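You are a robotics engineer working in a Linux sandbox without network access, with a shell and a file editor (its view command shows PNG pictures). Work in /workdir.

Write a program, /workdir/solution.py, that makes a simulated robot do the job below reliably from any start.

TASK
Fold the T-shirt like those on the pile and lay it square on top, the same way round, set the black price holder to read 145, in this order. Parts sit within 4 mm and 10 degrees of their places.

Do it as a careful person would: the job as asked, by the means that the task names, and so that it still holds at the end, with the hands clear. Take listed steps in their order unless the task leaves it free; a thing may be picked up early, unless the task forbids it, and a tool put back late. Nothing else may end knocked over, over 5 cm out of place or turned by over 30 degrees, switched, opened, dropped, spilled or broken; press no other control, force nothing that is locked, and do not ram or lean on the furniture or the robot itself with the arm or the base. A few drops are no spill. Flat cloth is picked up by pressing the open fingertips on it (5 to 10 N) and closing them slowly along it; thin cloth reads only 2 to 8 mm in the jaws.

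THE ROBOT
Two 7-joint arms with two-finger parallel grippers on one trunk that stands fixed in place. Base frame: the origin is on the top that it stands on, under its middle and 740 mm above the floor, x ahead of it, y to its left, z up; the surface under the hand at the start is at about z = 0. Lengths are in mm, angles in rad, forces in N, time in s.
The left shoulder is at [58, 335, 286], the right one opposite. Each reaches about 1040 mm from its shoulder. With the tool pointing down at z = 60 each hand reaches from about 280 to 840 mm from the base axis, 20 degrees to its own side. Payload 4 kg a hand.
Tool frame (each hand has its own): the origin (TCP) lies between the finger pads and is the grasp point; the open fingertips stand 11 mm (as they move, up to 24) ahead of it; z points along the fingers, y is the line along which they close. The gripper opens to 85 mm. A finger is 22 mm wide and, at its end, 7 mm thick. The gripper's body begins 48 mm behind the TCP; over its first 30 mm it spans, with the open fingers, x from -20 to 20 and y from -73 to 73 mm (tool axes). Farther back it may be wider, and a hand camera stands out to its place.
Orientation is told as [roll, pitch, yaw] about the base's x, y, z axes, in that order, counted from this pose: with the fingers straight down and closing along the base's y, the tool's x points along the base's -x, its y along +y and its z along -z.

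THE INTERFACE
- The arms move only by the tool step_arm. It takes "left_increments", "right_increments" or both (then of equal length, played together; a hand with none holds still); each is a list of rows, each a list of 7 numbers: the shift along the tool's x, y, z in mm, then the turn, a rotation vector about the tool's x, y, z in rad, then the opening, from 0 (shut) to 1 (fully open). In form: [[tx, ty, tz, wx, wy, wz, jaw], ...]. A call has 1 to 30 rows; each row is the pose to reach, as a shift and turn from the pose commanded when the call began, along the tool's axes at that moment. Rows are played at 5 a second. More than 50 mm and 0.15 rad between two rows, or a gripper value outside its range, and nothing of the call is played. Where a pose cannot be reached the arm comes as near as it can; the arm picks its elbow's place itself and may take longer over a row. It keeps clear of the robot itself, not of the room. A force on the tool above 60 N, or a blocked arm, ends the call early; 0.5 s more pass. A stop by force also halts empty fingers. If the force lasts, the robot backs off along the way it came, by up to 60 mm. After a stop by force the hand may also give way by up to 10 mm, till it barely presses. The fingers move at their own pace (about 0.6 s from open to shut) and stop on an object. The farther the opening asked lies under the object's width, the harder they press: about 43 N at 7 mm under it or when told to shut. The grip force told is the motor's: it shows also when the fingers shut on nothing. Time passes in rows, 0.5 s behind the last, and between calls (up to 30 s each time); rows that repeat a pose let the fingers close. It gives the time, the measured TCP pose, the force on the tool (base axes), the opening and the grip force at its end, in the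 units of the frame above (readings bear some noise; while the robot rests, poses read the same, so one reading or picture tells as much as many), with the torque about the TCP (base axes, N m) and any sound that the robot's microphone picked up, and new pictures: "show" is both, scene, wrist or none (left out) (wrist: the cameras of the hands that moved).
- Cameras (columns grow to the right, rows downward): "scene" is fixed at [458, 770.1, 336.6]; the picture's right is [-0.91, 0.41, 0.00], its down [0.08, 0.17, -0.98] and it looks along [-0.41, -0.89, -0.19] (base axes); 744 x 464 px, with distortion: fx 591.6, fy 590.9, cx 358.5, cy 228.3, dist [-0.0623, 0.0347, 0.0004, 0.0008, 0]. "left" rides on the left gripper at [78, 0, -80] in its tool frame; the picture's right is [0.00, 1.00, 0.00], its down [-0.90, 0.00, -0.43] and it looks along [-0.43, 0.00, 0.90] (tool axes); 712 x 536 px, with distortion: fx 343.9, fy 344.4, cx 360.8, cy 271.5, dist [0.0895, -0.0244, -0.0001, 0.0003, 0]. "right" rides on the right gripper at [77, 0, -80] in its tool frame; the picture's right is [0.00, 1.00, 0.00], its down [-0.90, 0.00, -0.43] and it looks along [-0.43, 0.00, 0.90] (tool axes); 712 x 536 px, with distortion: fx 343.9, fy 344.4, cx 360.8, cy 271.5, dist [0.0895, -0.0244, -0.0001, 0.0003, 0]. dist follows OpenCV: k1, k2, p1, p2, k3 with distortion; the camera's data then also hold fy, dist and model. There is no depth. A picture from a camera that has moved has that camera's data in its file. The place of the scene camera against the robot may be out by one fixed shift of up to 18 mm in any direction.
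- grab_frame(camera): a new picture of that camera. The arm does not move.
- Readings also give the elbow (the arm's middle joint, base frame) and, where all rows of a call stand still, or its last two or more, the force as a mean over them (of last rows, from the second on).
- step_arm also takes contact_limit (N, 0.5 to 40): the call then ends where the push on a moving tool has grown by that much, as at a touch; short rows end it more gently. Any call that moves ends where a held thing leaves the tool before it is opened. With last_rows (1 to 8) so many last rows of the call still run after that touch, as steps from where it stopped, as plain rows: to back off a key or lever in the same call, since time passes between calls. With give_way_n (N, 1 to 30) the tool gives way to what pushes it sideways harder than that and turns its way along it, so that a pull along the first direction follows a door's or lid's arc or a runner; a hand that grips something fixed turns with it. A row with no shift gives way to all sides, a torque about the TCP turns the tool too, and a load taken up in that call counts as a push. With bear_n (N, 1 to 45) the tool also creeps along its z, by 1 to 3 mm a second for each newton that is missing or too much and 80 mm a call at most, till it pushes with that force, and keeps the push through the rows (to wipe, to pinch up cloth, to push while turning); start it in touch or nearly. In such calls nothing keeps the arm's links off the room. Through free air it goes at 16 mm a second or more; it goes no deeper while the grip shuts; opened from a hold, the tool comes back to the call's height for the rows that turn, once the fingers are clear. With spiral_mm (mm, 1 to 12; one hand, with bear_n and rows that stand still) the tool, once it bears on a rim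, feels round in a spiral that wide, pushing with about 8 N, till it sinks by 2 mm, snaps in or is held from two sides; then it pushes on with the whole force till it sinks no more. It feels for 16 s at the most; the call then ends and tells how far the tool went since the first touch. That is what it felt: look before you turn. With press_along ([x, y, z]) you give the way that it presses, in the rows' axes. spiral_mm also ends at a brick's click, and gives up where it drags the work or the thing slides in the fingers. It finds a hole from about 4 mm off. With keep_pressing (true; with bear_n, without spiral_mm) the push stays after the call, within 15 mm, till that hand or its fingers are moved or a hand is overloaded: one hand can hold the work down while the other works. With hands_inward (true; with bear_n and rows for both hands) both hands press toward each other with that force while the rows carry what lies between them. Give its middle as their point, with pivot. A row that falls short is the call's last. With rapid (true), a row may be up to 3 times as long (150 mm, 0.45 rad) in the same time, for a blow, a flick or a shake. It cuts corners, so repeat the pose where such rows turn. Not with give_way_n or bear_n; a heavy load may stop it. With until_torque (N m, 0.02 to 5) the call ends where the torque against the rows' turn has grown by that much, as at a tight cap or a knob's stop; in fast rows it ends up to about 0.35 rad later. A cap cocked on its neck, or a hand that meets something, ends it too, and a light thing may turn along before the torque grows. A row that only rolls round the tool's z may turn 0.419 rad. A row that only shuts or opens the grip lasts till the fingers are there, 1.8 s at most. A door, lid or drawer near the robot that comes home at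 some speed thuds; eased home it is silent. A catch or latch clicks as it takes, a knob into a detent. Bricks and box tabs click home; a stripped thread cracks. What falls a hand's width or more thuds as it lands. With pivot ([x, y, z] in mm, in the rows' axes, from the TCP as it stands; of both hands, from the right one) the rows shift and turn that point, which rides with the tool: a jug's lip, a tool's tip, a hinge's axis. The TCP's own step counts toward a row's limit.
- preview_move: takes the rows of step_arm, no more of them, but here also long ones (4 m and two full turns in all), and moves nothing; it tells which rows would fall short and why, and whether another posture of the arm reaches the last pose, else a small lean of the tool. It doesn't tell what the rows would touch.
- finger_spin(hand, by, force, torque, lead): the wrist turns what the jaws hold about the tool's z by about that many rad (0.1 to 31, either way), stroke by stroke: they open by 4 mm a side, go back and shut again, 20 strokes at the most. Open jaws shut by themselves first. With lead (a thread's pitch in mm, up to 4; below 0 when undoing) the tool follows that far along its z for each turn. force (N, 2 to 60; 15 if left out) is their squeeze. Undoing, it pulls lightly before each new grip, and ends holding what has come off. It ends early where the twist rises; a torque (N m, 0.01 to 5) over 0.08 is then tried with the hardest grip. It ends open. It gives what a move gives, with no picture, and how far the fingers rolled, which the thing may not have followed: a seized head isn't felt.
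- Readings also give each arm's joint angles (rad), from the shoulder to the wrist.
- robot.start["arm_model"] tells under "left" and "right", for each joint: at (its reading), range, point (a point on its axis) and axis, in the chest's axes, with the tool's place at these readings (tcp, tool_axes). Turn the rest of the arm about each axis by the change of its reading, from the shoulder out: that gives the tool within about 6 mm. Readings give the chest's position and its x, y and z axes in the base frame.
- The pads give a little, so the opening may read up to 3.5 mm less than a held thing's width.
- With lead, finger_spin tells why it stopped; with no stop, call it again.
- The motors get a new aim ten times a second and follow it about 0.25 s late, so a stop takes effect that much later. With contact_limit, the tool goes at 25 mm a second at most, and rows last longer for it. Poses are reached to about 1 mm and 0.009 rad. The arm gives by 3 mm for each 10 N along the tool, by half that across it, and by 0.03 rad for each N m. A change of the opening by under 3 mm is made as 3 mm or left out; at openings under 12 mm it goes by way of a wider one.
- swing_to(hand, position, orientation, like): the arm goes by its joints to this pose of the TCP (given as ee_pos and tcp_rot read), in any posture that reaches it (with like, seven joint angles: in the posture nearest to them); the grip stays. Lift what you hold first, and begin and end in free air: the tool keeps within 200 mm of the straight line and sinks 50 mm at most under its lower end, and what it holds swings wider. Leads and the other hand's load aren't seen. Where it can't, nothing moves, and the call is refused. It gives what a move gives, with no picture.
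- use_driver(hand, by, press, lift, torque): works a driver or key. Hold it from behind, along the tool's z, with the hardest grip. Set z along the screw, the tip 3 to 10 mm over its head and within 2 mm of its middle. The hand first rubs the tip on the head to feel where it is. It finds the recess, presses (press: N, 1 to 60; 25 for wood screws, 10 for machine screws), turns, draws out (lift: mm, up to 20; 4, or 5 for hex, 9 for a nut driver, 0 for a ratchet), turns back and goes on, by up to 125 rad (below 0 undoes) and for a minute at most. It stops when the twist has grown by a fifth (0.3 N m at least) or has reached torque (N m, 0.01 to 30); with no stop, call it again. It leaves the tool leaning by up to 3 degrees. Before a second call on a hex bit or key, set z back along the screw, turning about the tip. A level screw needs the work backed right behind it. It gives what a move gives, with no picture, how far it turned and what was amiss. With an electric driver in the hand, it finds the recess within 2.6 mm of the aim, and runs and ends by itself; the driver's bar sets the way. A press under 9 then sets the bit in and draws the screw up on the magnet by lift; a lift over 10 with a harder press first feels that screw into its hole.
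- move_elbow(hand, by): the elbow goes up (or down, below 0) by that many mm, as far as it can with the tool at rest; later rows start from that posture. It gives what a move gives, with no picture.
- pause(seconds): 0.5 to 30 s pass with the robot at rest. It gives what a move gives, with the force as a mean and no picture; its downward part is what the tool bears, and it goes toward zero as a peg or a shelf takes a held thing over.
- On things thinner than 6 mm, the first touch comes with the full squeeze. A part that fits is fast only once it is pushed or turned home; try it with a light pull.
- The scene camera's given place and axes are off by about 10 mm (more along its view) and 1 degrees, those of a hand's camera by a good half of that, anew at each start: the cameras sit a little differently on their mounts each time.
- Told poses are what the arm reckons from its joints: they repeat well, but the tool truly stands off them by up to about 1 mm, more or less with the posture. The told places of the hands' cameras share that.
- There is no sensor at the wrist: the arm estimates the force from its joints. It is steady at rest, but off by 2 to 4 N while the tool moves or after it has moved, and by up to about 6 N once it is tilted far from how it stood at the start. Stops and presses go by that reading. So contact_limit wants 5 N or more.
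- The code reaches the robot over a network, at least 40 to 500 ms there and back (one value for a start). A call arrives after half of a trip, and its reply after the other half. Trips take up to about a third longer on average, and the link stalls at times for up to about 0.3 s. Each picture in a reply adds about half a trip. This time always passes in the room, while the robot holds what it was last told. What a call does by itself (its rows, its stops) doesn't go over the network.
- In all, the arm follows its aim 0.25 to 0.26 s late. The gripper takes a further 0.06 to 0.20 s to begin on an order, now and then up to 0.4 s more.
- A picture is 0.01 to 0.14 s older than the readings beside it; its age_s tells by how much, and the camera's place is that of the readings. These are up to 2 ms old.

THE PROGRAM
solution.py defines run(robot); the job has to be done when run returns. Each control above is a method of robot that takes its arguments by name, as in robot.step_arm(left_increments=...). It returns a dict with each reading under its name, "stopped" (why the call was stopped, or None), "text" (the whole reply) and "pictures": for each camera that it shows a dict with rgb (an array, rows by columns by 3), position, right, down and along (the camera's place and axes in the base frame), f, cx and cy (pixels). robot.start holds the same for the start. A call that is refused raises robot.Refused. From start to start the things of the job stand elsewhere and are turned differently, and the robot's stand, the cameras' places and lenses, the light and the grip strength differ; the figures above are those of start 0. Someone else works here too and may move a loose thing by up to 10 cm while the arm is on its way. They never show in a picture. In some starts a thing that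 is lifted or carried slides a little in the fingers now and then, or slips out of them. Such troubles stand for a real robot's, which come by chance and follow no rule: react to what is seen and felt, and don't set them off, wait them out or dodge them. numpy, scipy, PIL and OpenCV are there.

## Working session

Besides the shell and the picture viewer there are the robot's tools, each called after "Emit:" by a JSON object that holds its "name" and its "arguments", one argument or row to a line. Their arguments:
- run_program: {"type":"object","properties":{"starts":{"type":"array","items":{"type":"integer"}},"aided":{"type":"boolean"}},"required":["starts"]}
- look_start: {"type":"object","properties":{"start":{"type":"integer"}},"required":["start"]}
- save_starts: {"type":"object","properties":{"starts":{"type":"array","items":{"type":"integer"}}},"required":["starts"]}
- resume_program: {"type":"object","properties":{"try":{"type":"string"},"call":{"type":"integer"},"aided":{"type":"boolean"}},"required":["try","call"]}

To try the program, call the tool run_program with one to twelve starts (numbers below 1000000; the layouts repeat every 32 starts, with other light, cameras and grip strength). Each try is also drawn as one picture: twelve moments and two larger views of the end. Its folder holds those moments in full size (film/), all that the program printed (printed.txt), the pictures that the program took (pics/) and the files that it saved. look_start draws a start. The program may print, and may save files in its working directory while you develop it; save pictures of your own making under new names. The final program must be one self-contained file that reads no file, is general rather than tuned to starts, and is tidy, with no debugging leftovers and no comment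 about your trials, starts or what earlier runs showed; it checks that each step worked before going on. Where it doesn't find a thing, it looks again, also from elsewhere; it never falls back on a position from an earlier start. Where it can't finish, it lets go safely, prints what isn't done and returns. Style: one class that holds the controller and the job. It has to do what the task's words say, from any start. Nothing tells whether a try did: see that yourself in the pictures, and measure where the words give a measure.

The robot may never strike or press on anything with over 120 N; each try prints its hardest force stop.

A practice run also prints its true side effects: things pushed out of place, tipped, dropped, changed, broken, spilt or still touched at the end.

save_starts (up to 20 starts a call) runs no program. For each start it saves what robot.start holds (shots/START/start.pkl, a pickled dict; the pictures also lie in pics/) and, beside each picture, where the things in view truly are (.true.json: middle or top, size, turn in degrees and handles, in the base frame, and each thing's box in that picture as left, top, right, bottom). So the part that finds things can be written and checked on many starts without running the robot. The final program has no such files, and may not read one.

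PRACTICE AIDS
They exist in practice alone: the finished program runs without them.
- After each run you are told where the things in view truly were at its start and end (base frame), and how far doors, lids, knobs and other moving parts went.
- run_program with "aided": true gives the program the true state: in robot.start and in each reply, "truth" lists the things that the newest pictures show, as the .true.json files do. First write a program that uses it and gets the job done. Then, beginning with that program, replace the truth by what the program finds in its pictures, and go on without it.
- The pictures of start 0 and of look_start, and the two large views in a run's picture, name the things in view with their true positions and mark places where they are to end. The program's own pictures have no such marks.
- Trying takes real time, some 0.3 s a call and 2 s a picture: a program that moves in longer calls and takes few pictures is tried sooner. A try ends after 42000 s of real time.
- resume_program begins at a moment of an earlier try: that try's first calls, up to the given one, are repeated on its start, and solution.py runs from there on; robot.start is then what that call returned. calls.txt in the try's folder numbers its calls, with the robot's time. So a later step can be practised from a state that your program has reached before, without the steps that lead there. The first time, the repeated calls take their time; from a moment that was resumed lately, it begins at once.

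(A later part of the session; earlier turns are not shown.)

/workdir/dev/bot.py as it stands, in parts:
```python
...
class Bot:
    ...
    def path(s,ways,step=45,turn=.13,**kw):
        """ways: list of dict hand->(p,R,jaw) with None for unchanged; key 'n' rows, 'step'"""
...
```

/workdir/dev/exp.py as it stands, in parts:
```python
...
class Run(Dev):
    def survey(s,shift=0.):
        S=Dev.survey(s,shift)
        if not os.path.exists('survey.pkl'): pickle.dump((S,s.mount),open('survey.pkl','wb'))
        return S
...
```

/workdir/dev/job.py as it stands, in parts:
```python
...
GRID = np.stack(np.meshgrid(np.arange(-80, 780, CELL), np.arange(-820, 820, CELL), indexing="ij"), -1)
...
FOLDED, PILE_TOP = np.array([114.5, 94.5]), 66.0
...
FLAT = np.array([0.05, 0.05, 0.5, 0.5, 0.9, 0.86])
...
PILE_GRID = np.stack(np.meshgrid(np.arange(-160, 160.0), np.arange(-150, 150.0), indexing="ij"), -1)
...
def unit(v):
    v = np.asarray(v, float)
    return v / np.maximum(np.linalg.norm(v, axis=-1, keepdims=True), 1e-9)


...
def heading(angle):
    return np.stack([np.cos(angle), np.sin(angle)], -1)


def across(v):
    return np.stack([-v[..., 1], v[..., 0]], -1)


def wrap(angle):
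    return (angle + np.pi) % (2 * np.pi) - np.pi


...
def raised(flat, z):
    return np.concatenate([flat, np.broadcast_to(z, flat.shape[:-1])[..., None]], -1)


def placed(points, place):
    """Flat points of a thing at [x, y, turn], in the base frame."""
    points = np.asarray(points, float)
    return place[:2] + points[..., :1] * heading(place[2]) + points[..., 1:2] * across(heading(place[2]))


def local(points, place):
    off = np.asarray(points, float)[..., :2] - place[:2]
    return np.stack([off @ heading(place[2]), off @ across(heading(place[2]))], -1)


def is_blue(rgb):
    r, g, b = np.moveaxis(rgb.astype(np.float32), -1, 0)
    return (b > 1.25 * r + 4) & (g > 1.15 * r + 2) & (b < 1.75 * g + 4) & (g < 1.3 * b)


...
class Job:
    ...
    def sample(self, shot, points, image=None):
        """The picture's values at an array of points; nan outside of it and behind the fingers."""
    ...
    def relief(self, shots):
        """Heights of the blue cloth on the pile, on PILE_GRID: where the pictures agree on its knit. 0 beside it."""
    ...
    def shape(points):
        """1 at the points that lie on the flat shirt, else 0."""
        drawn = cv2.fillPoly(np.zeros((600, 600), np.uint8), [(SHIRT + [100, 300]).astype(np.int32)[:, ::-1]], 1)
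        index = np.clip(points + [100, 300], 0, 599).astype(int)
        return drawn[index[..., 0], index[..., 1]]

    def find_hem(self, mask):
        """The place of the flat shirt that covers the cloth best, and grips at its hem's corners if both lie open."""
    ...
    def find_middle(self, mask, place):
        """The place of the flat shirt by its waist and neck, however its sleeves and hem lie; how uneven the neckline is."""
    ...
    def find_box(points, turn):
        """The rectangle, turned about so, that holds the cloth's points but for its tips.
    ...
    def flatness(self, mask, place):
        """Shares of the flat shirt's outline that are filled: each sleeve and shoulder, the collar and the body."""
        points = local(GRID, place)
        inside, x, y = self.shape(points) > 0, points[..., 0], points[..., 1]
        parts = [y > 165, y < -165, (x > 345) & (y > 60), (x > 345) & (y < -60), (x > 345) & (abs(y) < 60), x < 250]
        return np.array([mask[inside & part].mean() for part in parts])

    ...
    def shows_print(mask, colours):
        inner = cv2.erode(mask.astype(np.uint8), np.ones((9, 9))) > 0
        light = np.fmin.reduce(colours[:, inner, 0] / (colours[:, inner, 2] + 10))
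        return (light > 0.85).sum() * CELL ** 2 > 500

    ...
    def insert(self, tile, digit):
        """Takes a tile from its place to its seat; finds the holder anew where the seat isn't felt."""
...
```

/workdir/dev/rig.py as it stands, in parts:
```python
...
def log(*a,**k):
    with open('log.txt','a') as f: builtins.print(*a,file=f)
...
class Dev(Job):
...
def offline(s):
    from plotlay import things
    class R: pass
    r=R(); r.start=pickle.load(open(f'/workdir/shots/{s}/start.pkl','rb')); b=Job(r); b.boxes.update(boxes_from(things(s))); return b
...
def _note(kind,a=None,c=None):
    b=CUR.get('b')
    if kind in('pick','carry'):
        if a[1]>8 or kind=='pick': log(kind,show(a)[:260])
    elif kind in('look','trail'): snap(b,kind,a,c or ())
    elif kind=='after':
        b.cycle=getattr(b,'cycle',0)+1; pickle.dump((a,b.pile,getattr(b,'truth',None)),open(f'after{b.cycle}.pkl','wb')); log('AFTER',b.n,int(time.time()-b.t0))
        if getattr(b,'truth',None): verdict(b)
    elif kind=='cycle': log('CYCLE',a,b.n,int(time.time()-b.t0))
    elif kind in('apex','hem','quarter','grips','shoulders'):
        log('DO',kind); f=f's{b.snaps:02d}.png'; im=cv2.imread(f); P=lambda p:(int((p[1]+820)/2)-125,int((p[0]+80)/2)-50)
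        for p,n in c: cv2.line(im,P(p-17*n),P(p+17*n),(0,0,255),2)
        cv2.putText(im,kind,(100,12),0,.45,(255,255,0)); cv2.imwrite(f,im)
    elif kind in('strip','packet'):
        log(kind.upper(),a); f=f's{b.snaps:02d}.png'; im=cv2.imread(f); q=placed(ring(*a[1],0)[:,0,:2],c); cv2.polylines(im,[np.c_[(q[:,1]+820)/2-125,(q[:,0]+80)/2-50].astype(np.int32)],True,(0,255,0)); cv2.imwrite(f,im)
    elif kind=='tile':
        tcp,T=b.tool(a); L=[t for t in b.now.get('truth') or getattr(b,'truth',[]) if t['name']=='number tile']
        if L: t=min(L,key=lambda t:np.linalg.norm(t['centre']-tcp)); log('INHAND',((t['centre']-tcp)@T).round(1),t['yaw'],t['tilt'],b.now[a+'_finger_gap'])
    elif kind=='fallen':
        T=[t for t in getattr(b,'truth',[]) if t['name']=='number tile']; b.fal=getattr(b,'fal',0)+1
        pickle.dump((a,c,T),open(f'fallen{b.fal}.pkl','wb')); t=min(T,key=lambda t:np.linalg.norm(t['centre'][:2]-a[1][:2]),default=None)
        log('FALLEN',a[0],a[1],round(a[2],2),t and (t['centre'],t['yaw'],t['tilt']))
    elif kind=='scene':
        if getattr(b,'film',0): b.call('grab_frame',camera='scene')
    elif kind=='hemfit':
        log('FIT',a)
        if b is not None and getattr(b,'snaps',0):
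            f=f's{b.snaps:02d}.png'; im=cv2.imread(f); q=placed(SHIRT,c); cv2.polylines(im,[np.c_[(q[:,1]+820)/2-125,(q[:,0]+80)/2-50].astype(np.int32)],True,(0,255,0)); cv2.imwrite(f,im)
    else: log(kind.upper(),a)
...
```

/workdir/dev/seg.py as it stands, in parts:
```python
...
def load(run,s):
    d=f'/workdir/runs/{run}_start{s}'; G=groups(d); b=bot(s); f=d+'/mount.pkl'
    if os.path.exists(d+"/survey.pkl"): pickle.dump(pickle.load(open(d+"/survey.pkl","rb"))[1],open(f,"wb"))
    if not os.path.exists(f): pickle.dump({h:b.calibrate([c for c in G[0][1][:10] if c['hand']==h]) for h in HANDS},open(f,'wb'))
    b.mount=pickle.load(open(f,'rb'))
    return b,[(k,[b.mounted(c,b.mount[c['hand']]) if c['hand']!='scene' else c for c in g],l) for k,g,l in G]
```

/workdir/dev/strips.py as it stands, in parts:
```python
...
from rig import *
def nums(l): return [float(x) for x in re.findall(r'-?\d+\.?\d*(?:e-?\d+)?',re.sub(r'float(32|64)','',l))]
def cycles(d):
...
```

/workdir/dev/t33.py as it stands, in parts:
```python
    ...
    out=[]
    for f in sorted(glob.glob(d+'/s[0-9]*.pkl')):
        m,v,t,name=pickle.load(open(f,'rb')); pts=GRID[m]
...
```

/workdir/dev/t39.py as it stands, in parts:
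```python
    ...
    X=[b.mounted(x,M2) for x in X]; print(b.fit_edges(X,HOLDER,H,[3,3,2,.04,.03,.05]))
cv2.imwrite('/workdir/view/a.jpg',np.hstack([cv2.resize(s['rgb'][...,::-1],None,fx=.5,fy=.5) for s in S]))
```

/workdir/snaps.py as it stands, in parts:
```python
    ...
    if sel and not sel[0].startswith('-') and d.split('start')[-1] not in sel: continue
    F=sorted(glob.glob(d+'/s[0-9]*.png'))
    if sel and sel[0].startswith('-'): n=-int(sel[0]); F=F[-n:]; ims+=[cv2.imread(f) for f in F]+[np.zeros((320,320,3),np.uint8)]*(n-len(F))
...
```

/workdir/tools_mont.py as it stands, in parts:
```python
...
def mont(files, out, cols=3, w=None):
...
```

View /workdir/view/b.jpg

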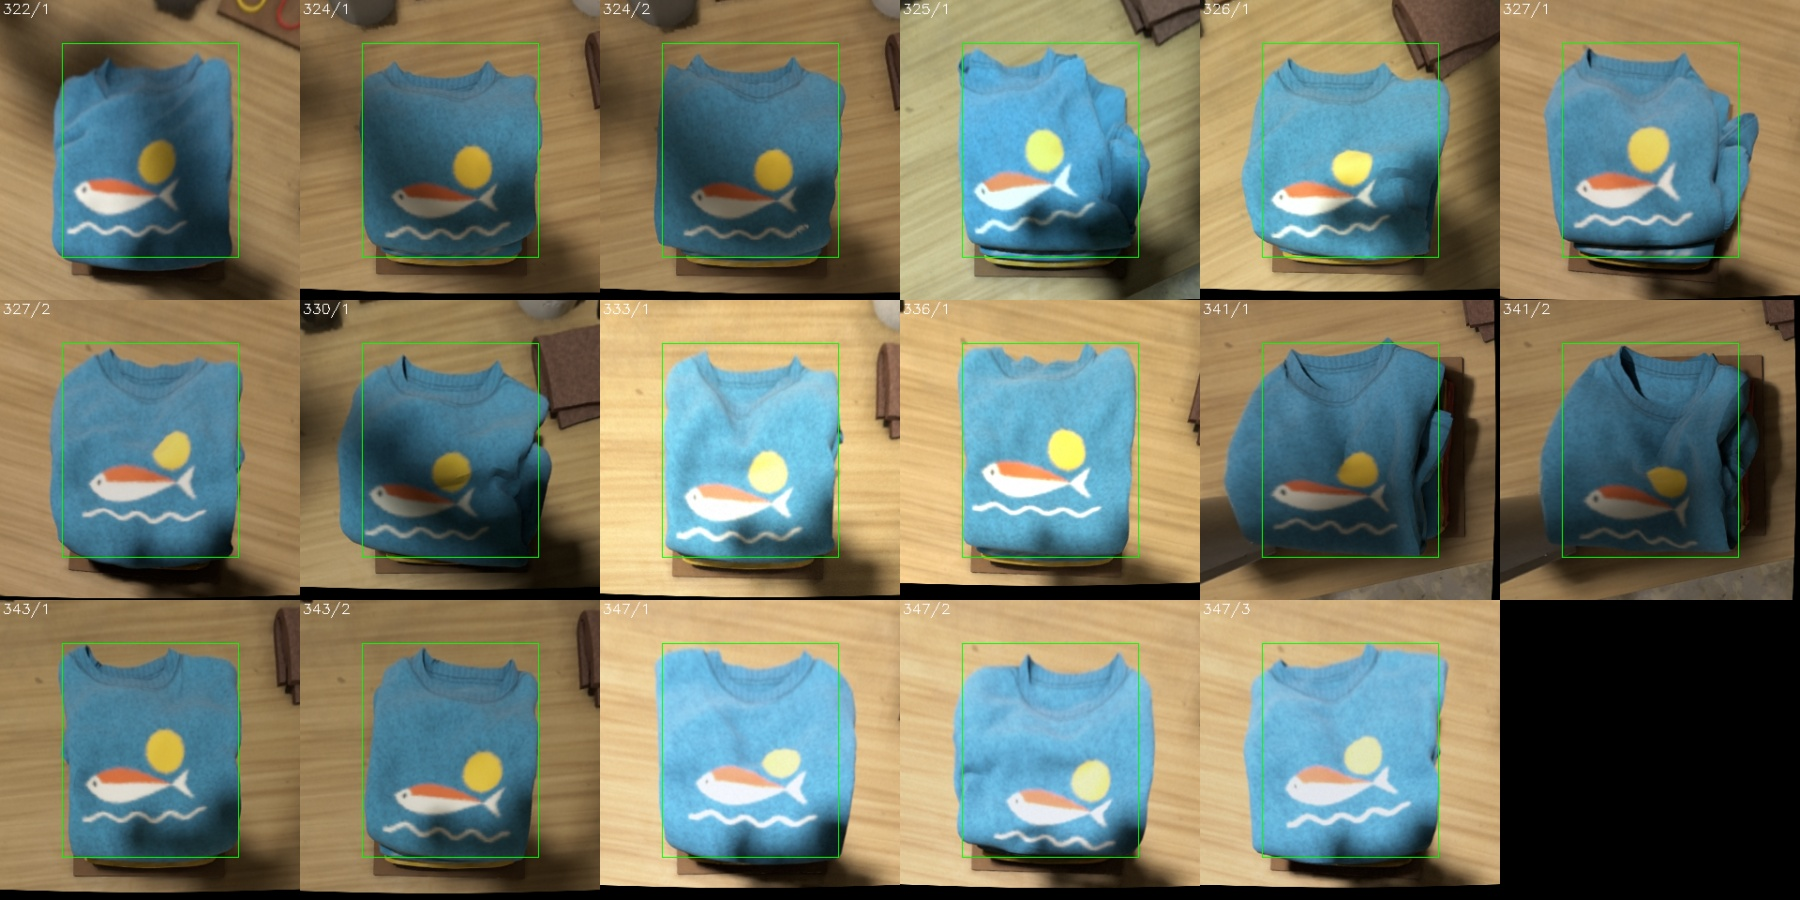

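```bash
cd /workdir/dev && cat > t46.py <<'E'
from rig import *
import glob
for f in sorted(glob.glob(f'../runs/{sys.argv[1]}*/after*.pkl')):
    S,pile,T=pickle.load(open(f,'rb'))
    if not T: continue
    t=[t for t in T if t['name']=='blue t-shirt'][0]; P=max((t for t in T if t['name']=='folded t-shirt'),key=lambda t:t['centre'][2])
    a=np.radians(P['yaw']+90); a=pile[2]+wrap(2*(a-pile[2]))/2; pl=np.r_[P['centre'][:2],a]
    c=local(np.array(t['corners']),pl)
    print(f[17:20],f[-5],'est-pile',(local(pile,pl)).round().astype(int),'size',np.round(t['size']),'mid',local(np.array(t['centre']),pl).round(),'neck',local(np.array(t['neck']),pl).round(),'top',t['top_z'],'x',c[:,0].min().round(),c[:,0].max().round(),'y',c[:,1].min().round(),c[:,1].max().round())
print(t); print(P)
E
python3 t46.py 053 | cut -c1-900; grep -h "^PACKET\|^STRIP\|^ROLL\|^WIDER" ../runs/053_start{324,341,347}/log.txt | sed 's/np.float[0-9]*//g;s/array//g;s/[][(),]//g;s/  */ /g' | sed -E 's/([0-9]\.[0-9]{2})[0-9]+/\1/g' | paste - - - - | cut -c1-220
```

```text
STRIP 324.59 -236.04 0.05 199.61 82.11 8.98	ROLL -46.74 -3.17 -0.00 121.61	PACKET 281.84 -245.21 -3.12 102.04 83.24 0.95 6.93 np.True_	WIDER 6.31
STRIP 335.81 -224.14 0.08 203.48 88.14 17.30	ROLL -45.72 -3.9 0.00 134.31	PACKET 293.97 -231.1 -3.04 106.08 89.73 0.96 11.63 np.True_	WIDER 1.65
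STRIP 317.51 -198.58 3.1 207.66 85.22 8.51	ROLL -44.97 -6.35 0.01 -130.90	PACKET 335.8 -189.73 -0.05 111.56 85.03 0.96 8.83 np.True_	WIDER 3.59
STRIP 491.35 -210.48 3.13 193.55 87.18 18.38	ROLL -49.93 6.34 -0.01 -116.83	PACKET 550.54 -221.48 0.12 108.43 92.89 0.94 7.84 np.True_	WIDER 0.18
STRIP 362.24 -245.2 0.02 206.38 89.58 12.27	ROLL -51.53 5.67 -0.02 150.52	PACKET 318.23 -240.89 3.15 114.05 94.44 0.98 11.63 np.True_	WIDER -1.93
STRIP 337.37 -236.94 -0.13 197.14 86.38 19.19	ROLL -42.22 7.85 -0.01 115.29	PACKET 291.22 -226.73 3.02 104.6 92.25 0.95 6.83 np.True_	WIDER 15.26
STRIP 350.52 -234.57 0.07 204.37 85.73 16.08	ROLL -46.18 10.24 -0.02 127.53	PACKET 312.81 -227.43 -3.03 113.27 89.05 0.95 14.56 np.True_	WIDER 7.89Traceback (most recent call last):
  File "/workdir/dev/t46.py", line 9, in <module>
    print(f[17:20],f[-5],'est-pile',(local(pile,pl)).round().astype(int),'size',np.round(t['size']),'mid',local(np.array(t['centre']),pl).round(),'neck',local(np.array(t['neck']),pl).round(),'top',t['top_z'],'x',c[:,0].min().round(),c[:,0].max().round(),'y',c[:,1].min().round(),c[:,1].max().round())
                                                                                         ~^^^^^^^^
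KeyError: 'size'
```

```bash
cd /workdir/dev && sed -i "s/'size',np.round(t\['size'\]),/'sides',np.linalg.norm(c-np.roll(c,1,0),axis=1)[:2].round(),/; s/f\[17:20\]/f[17:20]/" t46.py && python3 t46.py 053 | cut -c1-700
```

```text
322 1 est-pile [0 0] sides [178. 188.] mid [-22.  -2.] neck [98. -1.] top 109.0 x -114.0 94.0 y -85.0 99.0
324 1 est-pile [ 1 -1] sides [183. 170.] mid [-13.  -0.] neck [90. 11.] top 116.0 x -102.0 87.0 y -93.0 98.0
324 2 est-pile [2 0] sides [194. 183.] mid [-12.   2.] neck [97.  5.] top 110.0 x -99.0 95.0 y -103.0 96.0
325 1 est-pile [-1 -1] sides [206. 174.] mid [-16.   8.] neck [102.  50.] top 112.0 x -99.0 110.0 y -88.0 93.0
326 1 est-pile [-2 -2] sides [185. 177.] mid [-21.   3.] neck [92. 15.] top 116.0 x -108.0 88.0 y -101.0 94.0
327 1 est-pile [ 0 -3] sides [215. 194.] mid [-9.  6.] neck [109.  25.] top 124.0 x -101.0 91.0 y -101.0 111.0
327 2 est-pile [ 0 -1] sides [201. 189.] mid [-15.   2.] neck [105.   4.] top 113.0 x -106.0 105.0 y -94.0 111.0
330 1 est-pile [-2  0] sides [172. 197.] mid [-22.   9.] neck [92.  0.] top 118.0 x -120.0 81.0 y -110.0 113.0
333 1 est-pile [ 2 -3] sides [188. 175.] mid [-14.  -3.] neck [100.   0.] top 116.0 x -103.0 92.0 y -92.0 87.0
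336 1 est-pile [ 1 -2] sides [182. 197.] mid [-5.  1.] neck [106.  10.] top 111.0 x -102.0 105.0 y -85.0 98.0
341 1 est-pile [-5  1] sides [213. 179.] mid [-13.   6.] neck [103.  18.] top 128.0 x -114.0 112.0 y -99.0 104.0
341 2 est-pile [-6  1] sides [193. 184.] mid [-19.  -7.] neck [ 95. -18.] top 127.0 x -109.0 96.0 y -100.0 97.0
343 1 est-pile [3 0] sides [207. 172.] mid [-11.  -2.] neck [104.  26.] top 107.0 x -108.0 101.0 y -90.0 96.0
343 2 est-pile [4 2] sides [190. 163.] mid [-15.  -5.] neck [106. -15.] top 112.0 x -113.0 99.0 y -90.0 85.0
347 1 est-pile [-1 -1] sides [217. 188.] mid [-20.  -4.] neck [ 99. -10.] top 113.0 x -116.0 90.0 y -117.0 100.0
347 2 est-pile [-3 -3] sides [187. 176.] mid [-22.  -4.] neck [ 93. -22.] top 113.0 x -107.0 83.0 y -98.0 89.0
347 3 est-pile [-1 -1] sides [211. 193.] mid [-19.   4.] neck [99. 33.] top 111.0 x -115.0 99.0 y -101.0 109.0
{'name': 'blue t-shirt', 'centre': [373.0, 93.0, 84.0], 'corners': [[297.0, -27.0, 74.0], [483.0, 23.0, 89.0], [435.0, 202.0, 86.0], [239.0, 176.0, 81.0]], 'top_z': 111.0, 'own_corners': [[320.0, 20.0, 75.0], [307.0, 131.0, 75.0], [284.0, 84.0, 69.0], [401.0, 84.0, 81.0]], 'lies_open': 0.31, 'neck': [262.0, 44.0, 70.0]}
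{'name': 'folded t-shirt', 'centre': [354.0, 94.0, 58.0], 'size': [189.0, 229.0, 21.0], 'yaw': 100.0, 'tilt': 0, 'foot_top_z': [48.0, 68.0]}
```

```bash
cd /workdir/dev && cat > t47.py <<'E'
from rig import *
import glob,re
num=lambda l:[float(x) for x in re.findall(r'-?\d+\.?\d*(?:e-?\d+)?',re.sub(r'float\d\d','',l))]
print('start L  W  | roll hem, turn | T  Wp excess | hem slide (2 corners), neck beyond hem, neck side')
for d in sorted(glob.glob('../runs/053_start*')+glob.glob('../runs/048_start*')):
    L=[l for l in open(d+'/log.txt') if l.startswith(('STRIP','ROLL','PACKET'))]
    snaps=[pickle.load(open(f,'rb')) for f in sorted(glob.glob(d+'/s[0-9]*.pkl'))]
    T=[s[2][0] if s[2] else None for s in snaps]; area=[s[0].sum()*4 for s in snaps]
    mids=[i for i,t in enumerate(T) if t and t['top_z']>100 and i+1<len(T) and T[i+1] and T[i+1]['top_z']<70 and area[i+1]<60000 and area[i-1]<85000 and area[i-1]>55000]
    k=0
    for i,l in enumerate(L):
        if l.startswith('PACKET'):
            s,r,p=num(L[i-2]),num(L[i-1]),num(l); ex=''
            if k<len(mids):
                a,b=T[mids[k]],T[mids[k]+1]; w=heading(p[2]); h0,h1=np.array(a['own_corners'])[:2,:2]@w,np.array(b['own_corners'])[:2,:2]@w
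                st=T[mids[k]-1]
                ex=f"{(h1-h0).round()} {np.array(b['neck'])[:2]@w-h1.max():.0f} side {local(np.array(b['neck']),np.array(p[:3]))[1]:.0f} (strip {local(np.array(st['neck']),np.array(s[:3]))[1]:.0f}) trueL {np.array(st['neck'])[:2]@heading(s[2])-(np.array(st['own_corners'])[:2,:2]@heading(s[2])).min():.0f}"
            k+=1
            print(d[-3:],f'{2*s[3]:.0f} {2*s[4]:.0f} | {r[0]:.0f} {r[2]:.2f} w{abs(r[3]):.0f} | {2*p[3]:.0f} {2*p[4]:.0f} {p[6]:.0f} |',ex)
E
python3 t47.py
```

```text
start L  W  | roll hem, turn | T  Wp excess | hem slide (2 corners), neck beyond hem, neck side
192 416 175 | -56 -0.05 w123 | 226 190 8 | [31. 46.] 49 side -2 (strip -0) trueL 424
193 419 172 | -49 -0.02 w128 | 231 180 11 | [38. 31.] 64 side 4 (strip 5) trueL 420
195 413 180 | -48 -0.01 w105 | 219 186 12 | [47. 50.] 42 side -12 (strip 18) trueL 402
200 417 175 | -44 -0.02 w130 | 219 189 9 | [48. 45.] 51 side 2 (strip 12) trueL 416
203 421 180 | -52 -0.04 w136 | 224 185 11 | [42. 42.] 57 side -9 (strip 12) trueL 404
207 388 181 | -29 -0.09 w128 | 210 182 10 | [55. 51.] 61 side -23 (strip 18) trueL 368
207 389 156 | -33 -0.01 w94 | 209 172 16 | [53. 47.] 50 side -20 (strip 2) trueL 389
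210 381 181 | -34 -0.01 w142 | 207 191 15 | [71. 65.] 51 side 30 (strip -9) trueL 362
210 385 181 | -39 -0.02 w127 | 210 189 12 | [99. 56.] 65 side -8 (strip 7) trueL 383
212 420 167 | -49 -0.03 w124 | 219 172 12 | [44. 39.] 46 side -13 (strip 12) trueL 415
214 413 181 | 96 -0.31 w139 | 326 211 21 | [34. 38.] 64 side 53 (strip -10) trueL 417
214 417 174 | -47 -0.01 w134 | 226 175 15 | 
217 409 179 | 88 -0.01 w136 | 411 181 17 | [ 213. -115.] -40 side -161 (strip -16) trueL 288
217 410 179 | -55 -0.05 w128 | 225 189 12 | [69. 48.] 56 side -15 (strip 13) trueL 405
218 378 188 | -18 -0.03 w135 | 206 192 9 | [75. 63.] 86 side 18 (strip 1) trueL 348
221 417 183 | -52 -0.05 w152 | 225 186 13 | [30. 35.] 57 side -10 (strip 14) trueL 410
322 416 163 | -48 -0.05 w124 | 229 176 7 | [38. 36.] 69 side -14 (strip 10) trueL 413
324 399 164 | -47 -0.00 w122 | 204 166 7 | [67. 63.] 30 side 10 (strip -10) trueL 404
324 407 176 | -46 0.00 w134 | 212 179 12 | [65. 65.] 43 side -1 (strip -2) trueL 411
325 393 157 | -46 -0.03 w87 | 210 173 8 | [   5. -151.] -97 side 5 (strip -147) trueL 10
326 413 173 | -57 -0.05 w149 | 220 190 9 | [-216.   13.] -19 side 132 (strip -111) trueL -140
327 387 170 | -48 0.02 w134 | 194 182 12 | [70. 81.] 31 side -1 (strip 7) trueL 391
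327 414 176 | -47 -0.02 w135 | 227 183 9 | [42. 37.] 63 side -7 (strip 5) trueL 412
330 389 180 | -40 -0.03 w138 | 220 184 9 | [67. 37.] 56 side -6 (strip -3) trueL 397
333 413 162 | -54 -0.01 w117 | 217 174 7 | [51. 49.] 45 side -3 (strip 10) trueL 416
336 418 163 | -49 -0.03 w121 | 215 168 8 | [36. 32.] 42 side -8 (strip -12) trueL 403
341 415 170 | -45 0.01 w131 | 223 170 9 | [37. 30.] 41 side -2 (strip -1) trueL 420
341 387 174 | -50 -0.02 w117 | 217 186 8 | [57. 73.] 55 side -19 (strip 4) trueL 402
343 420 166 | -47 -0.02 w126 | 228 170 10 | [43. 36.] 60 side 31 (strip -24) trueL 405
343 385 165 | -32 0.03 w113 | 219 169 7 | [71. 60.] 78 side -10 (strip 2) trueL 372
347 413 179 | -52 -0.03 w151 | 228 189 12 | [45. 46.] 69 side 3 (strip -15) trueL 406
347 394 173 | -42 -0.02 w115 | 209 184 7 | [85. 60.] 52 side -14 (strip 15) trueL 402
347 409 171 | -46 -0.03 w128 | 227 178 15 | [42. 54.] 56 side 7 (strip -11) trueL 405
```

```bash
cd /workdir/dev && cat > t48.py <<'E'
# flat / after 1st side / strip / packet pictures of every cycle
from rig import *
import glob
sys.path.insert(0,'/workdir'); from tools_mont import mont
ims=[]
for s in sys.argv[2:]:
    d=f'../runs/{sys.argv[1]}_start{s}'; F=sorted(glob.glob(d+'/s[0-9]*.png')); I=[cv2.imread(f) for f in F]
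    tag=lambda im:((im[:16,95:160]==[255,255,0]).all(-1)).sum()
    ref=np.zeros((16,320,3),np.uint8); cv2.putText(ref,'grips',(100,12),0,.45,(255,255,0)); R=(ref==[255,255,0]).all(-1)
    G=[i for i,im in enumerate(I) if (im[:16][R]==[255,255,0]).all()]
    runs=[]
    for i in G:
        if runs and i==runs[-1][-1]+1: runs[-1].append(i)
        else: runs.append([i])
    for r in runs:
        for i in (r[0],r[1],r[-1],min(r[-1]+2,len(I)-1)): ims.append(I[i][20:300,20:300])
mont(ims,'/workdir/view/a.jpg',8,240)
E
python3 t48.py 053 324 325 326 327 330 341 343 347
```

```text
(no output)
```

View /workdir/view/a.jpg

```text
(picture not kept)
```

```bash
cd /workdir/dev && cat > t49.py <<'E'
from rig import *
import glob
sys.path.insert(0,'/workdir'); from tools_mont import mont
b=offline(1); ims=[]; R=[]
for f in sorted(glob.glob(f'../runs/{sys.argv[1]}*/after*.pkl')):
    S,b.pile,T=pickle.load(open(f,'rb')); H=b.relief(S); P=PILE_GRID[H>0]
    place,half,fill,_=b.find_box(PILE_GRID[::2,::2][H[::2,::2]>0],0.)
    mid=H[(abs(PILE_GRID+[25,0])<[65,68]).all(-1)]-PILE_TOP
    r=[P[:,0].min(),place[0]-half[0],place[0]+half[0],P[:,0].max(),P[:,1].min(),place[1]-half[1],place[1]+half[1],P[:,1].max(),np.degrees(place[2]),*np.percentile(mid,[5,50,97])]; R.append(r)
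    print(f[17:20],f[-5],np.round(r).astype(int))
    im=cv2.applyColorMap(np.clip((cv2.medianBlur(H.astype(np.uint8),5)-PILE_TOP+4)*4,0,255).astype(np.uint8),cv2.COLORMAP_TURBO)[::-1,::-1].copy()
    cv2.rectangle(im,(150-94,160-114),(150+94,160+114),(255,255,255)); cv2.putText(im,f[17:20]+'/'+f[-5],(2,14),0,.5,(255,255,255)); ims.append(im)
print(np.mean(R,0).round(1),np.std(R,0).round(1)); mont(ims,'/workdir/view/b.jpg',6,220)
E
python3 t49.py 053
```

```text
322 1 [-127 -123  101  110  -91  -85   97  103    0   24   36   44]
324 1 [-112 -109   97  105  -94  -90   91   96   -2   27   36   48]
324 2 [-115 -111   99  109 -105  -93   93   97   -3   26   34   42]
325 1 [-113 -111  107  118 -108  -94   94  100    0   22   38   46]
326 1 [-116 -110  100  109 -107  -94  108  115    0   26   34   48]
327 1 [-111 -104  108  120 -115 -100  104  111    0   20   40   56]
327 2 [-122 -117  109  121 -106  -94  104  113    0   20   30   40]
330 1 [-124 -114  100  110 -107  -98  110  113   -5   22   34   50]
333 1 [-118 -115  101  109 -103  -90   90   96   -1   22   34   48]
336 1 [-115 -111  113  120  -93  -87   93  100    0   24   32   40]
341 1 [-111 -109  112  126 -106  -93   95  101   -3   28   34   56]
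341 2 [-110 -107  104  110 -110 -100   90   95   -2   22   36   56]
343 1 [-117 -115  109  120  -96  -93   89   99    0   26   32   40]
343 2 [-117 -114  105  113  -98  -91   85   88   -3   26   34   44]
347 1 [-120 -116  106  116 -120 -107   94  101   -2   18   32   42]
347 2 [-111 -106  100  110 -105 -100   98  104    0   22   32   46]
347 3 [-121 -115  111  124 -104  -94  104  110    0   20   30   36]
[-116.5 -112.   104.8  114.7 -104.   -94.4   96.4  102.5   -1.2   23.3   34.    46. ] [4.9 4.4 4.8 6.1 7.5 5.2 7.  7.3 1.6 2.9 2.6 5.8]
```

View /workdir/view/b.jpg

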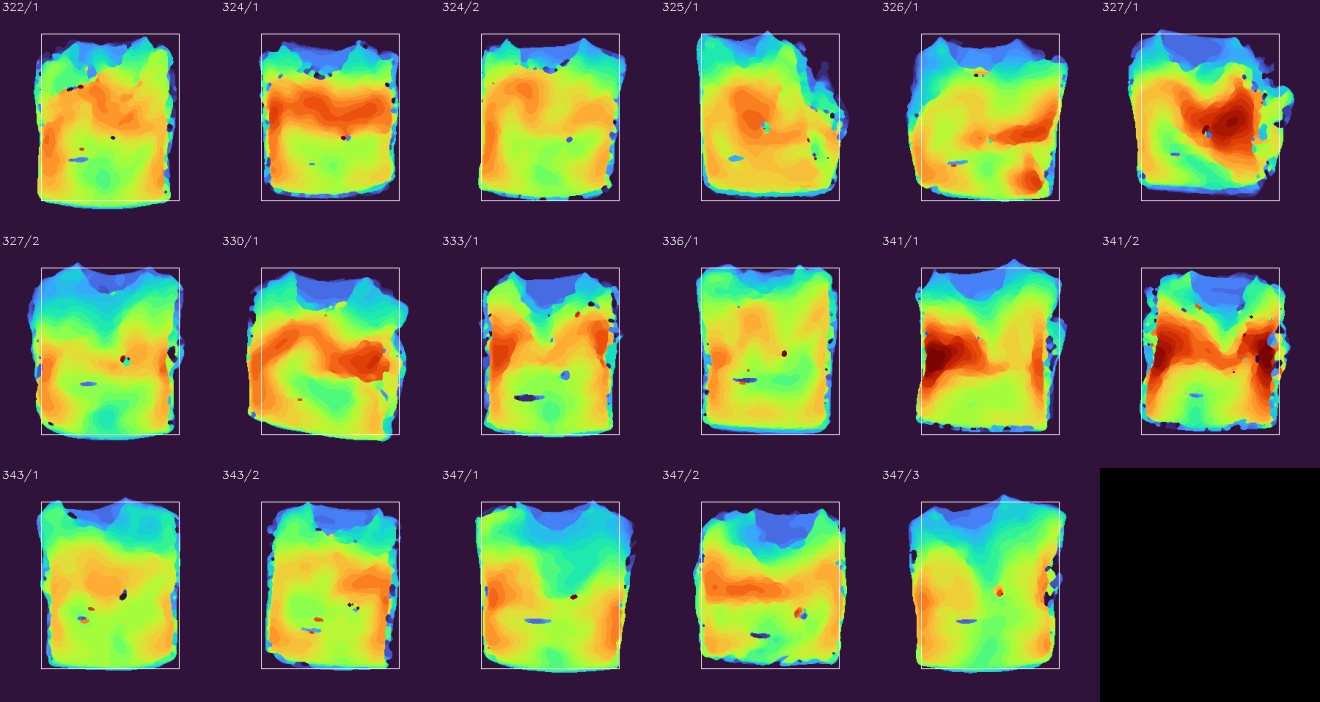

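```bash
cd /workdir/dev && cat > t50.py <<'E'
from rig import *
import glob
from plotlay import things
b=offline(1); rows=[]; keep=[]
for f in sorted(glob.glob('../runs/04[6-9]_*/survey.pkl')+glob.glob('../runs/05*/survey.pkl')):
    s=int(f.split('start')[1].split('/')[0]); S,_=pickle.load(open(f,'rb'))
    T=[t for m in sorted(glob.glob(f[:-10]+'m0[01]*.pkl'))[:10] for t in pickle.load(open(m,'rb'))[1] or []]
    H=[t for t in T if t['name']=='price holder']; C=[t for t in T if t['name']=='blue t-shirt']
    if not H or not C: continue
    H,C=H[0],C[0]; g=np.stack(np.meshgrid(np.arange(-70,70.),np.arange(-12,12.),indexing='ij'),-1)
    hp=raised(placed(g,np.r_[H['centre'][:2],np.radians(H['yaw'])]),22.); g2=np.stack(np.meshgrid(np.arange(-45,45.),np.arange(-45,45.),indexing='ij'),-1); cp=raised(g2+C['centre'][:2],35.)
    for cam,shots in(('l',S[:5]),('r',S[5:])):
        get=lambda P:(lambda v:v[np.isfinite(v).all(-1)])(np.concatenate([b.sample({**x,'open':True},P).reshape(-1,3) for x in shots]))
        tab=get(raised(GRID[120:300:3,60:600:3],0.)); tab=np.median(tab[tab[:,0]>.9*tab[:,2]],0); h,c=get(hp),get(cp)
        if len(h)>3000 and len(c)>3000: keep.append((s,cam,tab,h[::7],c[::7]))
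pickle.dump(keep,open('colours.pkl','wb'))
for s,cam,tab,h,c in sorted(keep,key=lambda k:k[2][2]/k[2][0])[::3]+[k for k in keep if k[0]==339]:
    print(s,cam,tab.round(),'hold',np.median(h,0).round(),round(is_blue(h).mean(),2),'shirt',np.median(c,0).round(),round(is_blue(c).mean(),2))
E
python3 t50.py
```

```text
9 r [136. 104.  65.] hold [37. 34. 31.] 0.0 shirt [ 85. 147. 166.] 1.0
207 r [154. 122.  77.] hold [31. 28. 25.] 0.0 shirt [ 64. 107. 120.] 1.0
193 r [116.  93.  59.] hold [16. 14. 12.] 0.0 shirt [47. 83. 95.] 0.99
9 l [202. 163. 104.] hold [23. 19. 14.] 0.0 shirt [115. 185. 208.] 1.0
166 r [181. 142.  95.] hold [40. 36. 33.] 0.0 shirt [ 80. 134. 158.] 1.0
217 r [170. 136.  91.] hold [47. 45. 42.] 0.0 shirt [ 73. 126. 150.] 1.0
333 r [198. 160. 107.] hold [69. 65. 61.] 0.0 shirt [ 89. 151. 173.] 1.0
166 l [184. 148. 100.] hold [28. 24. 20.] 0.0 shirt [ 78. 132. 156.] 1.0
341 l [179. 147.  98.] hold [79. 77. 75.] 0.0 shirt [54. 76. 77.] 0.81
214 l [171. 144.  94.] hold [16. 14. 11.] 0.0 shirt [ 68. 120. 137.] 0.99
336 l [182. 151. 101.] hold [27. 24. 21.] 0.0 shirt [ 75. 131. 153.] 1.0
336 r [147. 122.  82.] hold [24. 23. 22.] 0.0 shirt [ 65. 118. 141.] 1.0
339 l [157. 132.  88.] hold [19. 18. 16.] 0.0 shirt [ 70. 126. 149.] 0.94
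161 l [154. 127.  87.] hold [27. 25. 23.] 0.0 shirt [ 61. 106. 128.] 0.99
322 l [185. 150. 106.] hold [23. 21. 20.] 0.0 shirt [ 72. 123. 154.] 1.0
330 r [151. 128.  87.] hold [35. 35. 34.] 0.0 shirt [ 61. 109. 132.] 1.0
195 l [190. 156. 110.] hold [76. 73. 74.] 0.0 shirt [48. 68. 68.] 0.88
326 l [193. 167. 113.] hold [27. 26. 21.] 0.0 shirt [ 78. 142. 166.] 1.0
195 r [171. 143. 101.] hold [45. 45. 47.] 0.0 shirt [ 72. 125. 156.] 0.98
175 r [164. 141.  98.] hold [32. 32. 32.] 0.0 shirt [ 65. 118. 145.] 1.0
177 l [173. 150. 107.] hold [17. 16. 14.] 0.0 shirt [ 78. 144. 176.] 0.96
170 r [177. 150. 110.] hold [44. 44. 45.] 0.0 shirt [ 74. 132. 166.] 1.0
170 l [212. 182. 137.] hold [29. 28. 26.] 0.0 shirt [ 84. 151. 192.] 1.0
339 r [128. 137. 110.] hold [19. 26. 30.] 0.87 shirt [ 58. 136. 191.] 1.0
339 l [157. 132.  88.] hold [19. 18. 16.] 0.0 shirt [ 70. 126. 149.] 0.94
339 r [128. 137. 110.] hold [19. 26. 30.] 0.87 shirt [ 58. 136. 191.] 1.0
```

```bash
cd /workdir/dev && cat > t51.py <<'E'
from rig import *
import glob,re
num=lambda l:[float(x) for x in re.findall(r'-?\d+\.?\d*(?:e-?\d+)?',re.sub(r'float\d\d','',l))]
for d in sorted(glob.glob(f'../runs/{sys.argv[1]}_start*')):
    out=[]
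    for l in open(d+'/log.txt'):
        if l.startswith('FLAT'): v=num(l); out.append(f'[b{v[-1]:.2f} u{v[3]:.0f} min{min((np.array(v[4:9])-FLAT[:5])):.2f}]')
        elif l.startswith('DO') and 'grips' not in l: out.append(l.split()[1][:2])
        elif l.startswith('STRIP'): out.append(f'L{2*num(l)[3]:.0f}')
        elif l.startswith('PACKET'): out.append(f'T{2*num(l)[3]:.0f} ||')
    print(d[-3:],*out)
E
python3 t51.py 053; python3 t51.py 048
```

```text
322 ap he qu [b0.95 u2 min0.10] L416 T229 ||
324 he qu [b0.87 u2 min0.10] L399 T204 || ap he [b0.90 u2 min-0.03] he [b0.94 u1 min0.05] L407 T212 ||
325 ap ap [b0.81 u7 min-0.49] he [b0.86 u17 min-0.44] sh he sh ap [b0.81 u3 min-0.75] he sh he qu [b0.88 u1 min0.10] L393 T210 ||
326 he he [b0.98 u3 min0.10] L415 L243 ap ap he qu [b0.99 u1 min0.10] L413 T220 ||
327 he he [b0.86 u1 min-0.04] sh he [b0.90 u2 min0.10] L387 T194 || he qu he [b0.97 u1 min0.10] L414 T227 ||
330 he qu he [b0.90 u2 min-0.03] sh he qu he qu [b0.88 u3 min0.10] L389 T220 ||
333 he qu [b0.98 u2 min0.10] L413 T217 ||
336 he he [b1.00 u2 min0.10] L418 T215 ||
339
341 ap ap he [b0.86 u1 min-0.19] sh [b1.00 u1 min0.10] L415 T223 || ap he [b0.90 u2 min0.05] L387 T217 ||
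343 he he [b0.99 u2 min0.10] L420 T228 || ap he [b0.90 u3 min0.10] L385 T219 ||
347 he he [b0.95 u3 min0.10] L413 T228 || ap he [b0.88 u3 min0.10] L394 T209 || ap he qu [b0.98 u3 min0.10] L409 T227 ||
192 ap he [b0.99 u1 min0.04] L416 T226 ||
193 ap ap [b0.79 u5 min-0.50] he [b0.85 u6 min-0.49] sh ap ap he qu he [b1.00 u4 min0.10] L419 T231 ||
195 ap [b0.81 u2 min-0.28] he [b0.92 u2 min-0.04] he [b0.91 u2 min0.00] L413 T219 ||
200 ap ap he qu he qu [b0.80 u1 min0.01] sh he [b0.90 u2 min0.10] L382 ap he qu he sh ap ap he qu he [b0.99 u2 min0.07] L417 T219 ||
203 ap he [b1.00 u2 min0.10] L421 T224 ||
207 he qu he qu [b0.93 u1 min0.10] L388 T210 || ap ap he qu he qu [b0.84 u2 min0.10] sh he [b0.90 u2 min0.10] L389 T209 ||
210 ap ap he [b0.90 u3 min0.10] L381 T207 || ap [b0.86 u1 min0.00] he [b0.87 u2 min0.02] L385 T210 ||
212 ap ap ap ap he [b1.00 u2 min0.10] L420 T219 ||
214 he qu [b0.99 u2 min0.10] L413 T326 || ap he qu he [b0.99 u2 min0.10] L417 T226 ||
217 he qu [b0.96 u1 min0.10] L409 T411 || ap [b0.84 u1 min0.01] he he qu he qu [b0.86 u4 min0.10] sh ap he [b0.96 u2 min0.10] L410 T225 ||
218 ap ap he qu he qu [b0.88 u1 min0.10] L378 T206 ||
221 ap ap [b0.83 u18 min-0.49] he [b0.84 u14 min-0.50] sh ap he [b0.90 u4 min-0.50] he he [b0.99 u3 min0.10] L417 T225 ||
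```

```bash
cd /workdir/dev && cat > t52.py <<'E'
from rig import *
import glob,re
sys.path.insert(0,'/workdir'); from tools_mont import mont
b=offline(1); b.edge=760; job.note=lambda *a:None
def tag(im):
    for k in('hem','quarter','apex','shoulders','grips'):
        ref=np.zeros((16,320,3),np.uint8); cv2.putText(ref,k,(100,12),0,.45,(255,255,0)); R=(ref==[255,255,0]).all(-1)
        if (im[:16][R]==[255,255,0]).all(): return k
def load(f):
    m,v,t,_=pickle.load(open(f,'rb')); V=np.full((len(v),)+GRID.shape[:2]+(3,),np.nan,np.float32); V[:,40:400,100:480]=v; return m,V,t[0] if t else None
rows=[]
for d in sorted(glob.glob('../runs/053_start*')+glob.glob('../runs/048_start*')):
    if '339' in d: continue
    F=sorted(glob.glob(d+'/s[0-9]*.png')); I=[cv2.imread(f) for f in F]; G=[tag(im) for im in I]
    for i in range(len(F)-1):
        if G[i] in('hem','quarter') and G[i+1]!='quarter':
            m0,v0,t0=load(F[i][:-3]+'pkl'); m1,v1,t1=load(F[i+1][:-3]+'pkl')
            if not t0 or not t1: continue
            p1,c1=b.find_hem(m1)
            if not c1 or b.shows_print(m1,v1): continue
            p1,u=b.find_middle(m1,p1); fl=b.flatness(m1,p1)
            if u>5 or fl[4]<.8: continue
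            red=np.argwhere((I[i]==[0,0,255]).all(-1)); P=np.c_[(red[:,0]+50)*2-80,(red[:,1]+125)*2-820].astype(float)
            oc=np.array(t0['own_corners'])[:2]; neck=np.array(t0['neck'])[:2]; along=unit(oc[1,:2]-oc[0,:2]); inn=across(along)*np.sign(across(along)@(neck-oc[0,:2])); g=[]
            for k in(0,1):
                Q=P[np.linalg.norm(P-oc[k,:2],axis=1)<np.linalg.norm(P-oc[1-k,:2],axis=1)]
                if len(Q)<3: g.append([0,0,0,0]); continue
                w=np.linalg.svd(Q-Q.mean(0))[2][0]; o=Q.mean(0)-oc[k,:2]; g.append([o@inn,o@along*(1-2*k),np.degrees(np.arccos(abs(w@along))),oc[k,2]])
            o1=local(np.array(t1['own_corners'])[:2],p1)[:,0]-np.percentile(local(GRID[m1],p1)[:,0],1)
            rows.append((fl[-1],d[-3:],G[i],b.shows_print(m0,v0),np.round(g).astype(int).tolist(),o1.round().astype(int).tolist(),I[i],I[i+1]))
rows.sort(key=lambda r:r[0])
for r in rows: print(f'{r[0]:.2f}',*r[1:6])
pickle.dump(rows,open('hem_rows.pkl','wb'))
E
python3 t52.py
```

```text
0.80 200 quarter True [[153, -177, 72, 1], [50, 4, 26, 11]] [-34, 32]
0.80 200 quarter False [[-11, 16, 21, 8], [-14, 5, 50, 6]] [43, 51]
0.82 214 quarter False [[0, 0, 0, 0], [180, -25, 87, 7]] [-17, 38]
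0.84 207 quarter False [[4, 14, 44, 7], [18, 13, 41, 12]] [13, 26]
0.86 327 hem True [[-16, -5, 44, 13], [8, 12, 48, 6]] [-24, 69]
0.86 217 quarter False [[8, -1, 65, 4], [18, 10, 51, 11]] [10, 25]
0.87 324 quarter False [[-24, 19, 52, 4], [-17, 7, 42, 7]] [-12, -7]
0.87 210 hem False [[-11, 9, 49, 16], [5, -13, 53, 19]] [44, 5]
0.88 330 quarter False [[-2, 16, 63, 9], [8, -1, 52, 16]] [2, 17]
0.88 218 quarter False [[23, 7, 54, 8], [9, 6, 58, 9]] [39, 15]
0.88 325 quarter False [[-23, -4, 42, 12], [-18, 10, 38, 6]] [-4, -14]
0.88 347 hem True [[15, 19, 41, 2], [1, 15, 59, 21]] [30, 6]
0.89 347 hem True [[-4, 5, 6, 18], [-114, -75, 71, 6]] [-12, 21]
0.90 210 hem True [[14, 17, 39, 11], [10, 17, 40, 9]] [13, 24]
0.90 343 hem True [[13, 11, 45, 14], [18, 20, 51, 6]] [16, 32]
0.90 200 hem True [[18, 18, 45, 2], [19, 19, 50, 2]] [13, 42]
0.90 341 hem True [[9, 20, 48, 19], [16, 1, 53, 12]] [10, 25]
0.90 327 hem True [[19, 17, 49, 2], [19, 14, 48, 5]] [5, 38]
0.90 207 hem True [[16, 18, 44, 5], [16, 17, 48, 4]] [17, 27]
0.90 324 hem True [[9, -2, 40, 20], [12, 14, 37, 5]] [-17, 63]
0.90 330 hem True [[16, 5, 45, 5], [16, 18, 51, 3]] [17, 58]
0.91 195 hem False [[20, 27, 45, 8], [-1, -14, 43, 6]] [-7, 21]
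0.91 193 quarter False [[0, 0, 0, 0], [168, -29, 83, 17]] [16, -7]
0.91 336 hem False [[153, 1, 83, 2], [0, 0, 0, 0]] [8, -2]
0.92 195 hem False [[14, 12, 39, 2], [-26, -8, 61, 2]] [2, 35]
0.93 207 quarter False [[14, 18, 45, 4], [16, 8, 63, 2]] [13, 26]
0.94 221 hem False [[209, -1, 83, 7], [-5, 14, 14, 4]] [29, -5]
0.94 324 hem False [[13, 9, 33, 23], [-30, 1, 59, 7]] [-21, 77]
0.95 327 quarter False [[0, 0, 0, 0], [154, 44, 81, 16]] [20, -4]
0.95 322 quarter False [[-14, 16, 30, 15], [-5, -9, 33, 10]] [0, 8]
0.95 347 hem False [[9, 4, 48, 18], [14, 18, 44, 2]] [6, 10]
0.96 200 quarter True [[0, 0, 0, 0], [178, 7, 83, 27]] [5, -20]
0.96 217 quarter True [[-24, 12, 47, 5], [-36, 10, 46, 9]] [-21, 0]
0.96 217 hem True [[13, 19, 41, 4], [-22, 8, 53, 19]] [32, -4]
0.97 327 hem False [[20, 5, 47, 35], [6, 7, 47, 7]] [-4, 2]
0.98 333 quarter False [[13, -18, 49, 4], [5, 18, 49, 2]] [-4, 10]
0.98 347 quarter False [[0, 11, 40, 7], [18, 7, 34, 5]] [9, 2]
0.98 326 hem False [[12, 5, 40, 2], [14, 18, 37, 10]] [-3, 7]
0.99 214 quarter False [[-16, 9, 40, 9], [-15, 3, 45, 16]] [7, -14]
0.99 326 quarter True [[-26, 15, 47, 16], [-12, 10, 29, 18]] [-10, -3]
0.99 192 hem False [[11, -12, 52, 7], [14, 18, 32, 2]] [-9, 10]
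0.99 200 hem False [[17, 12, 56, 15], [0, 12, 35, 22]] [-12, 20]
0.99 343 hem False [[135, -5, 81, 12], [0, 0, 0, 0]] [7, 13]
0.99 214 hem False [[12, 16, 39, 2], [2, 15, 58, 11]] [-5, -6]
0.99 221 hem False [[12, 4, 42, 11], [10, 11, 26, 2]] [-6, -1]
0.99 343 hem False [[9, 18, 34, 2], [9, 22, 34, 8]] [10, 5]
1.00 212 hem False [[13, 14, 34, 12], [15, 10, 45, 2]] [9, -1]
1.00 336 hem False [[15, 17, 40, 2], [15, 17, 42, 7]] [6, 6]
1.00 193 hem False [[12, 15, 33, 16], [7, 4, 53, 26]] [2, -13]
1.00 203 hem False [[8, 12, 41, 17], [15, 16, 43, 5]] [4, 11]
```

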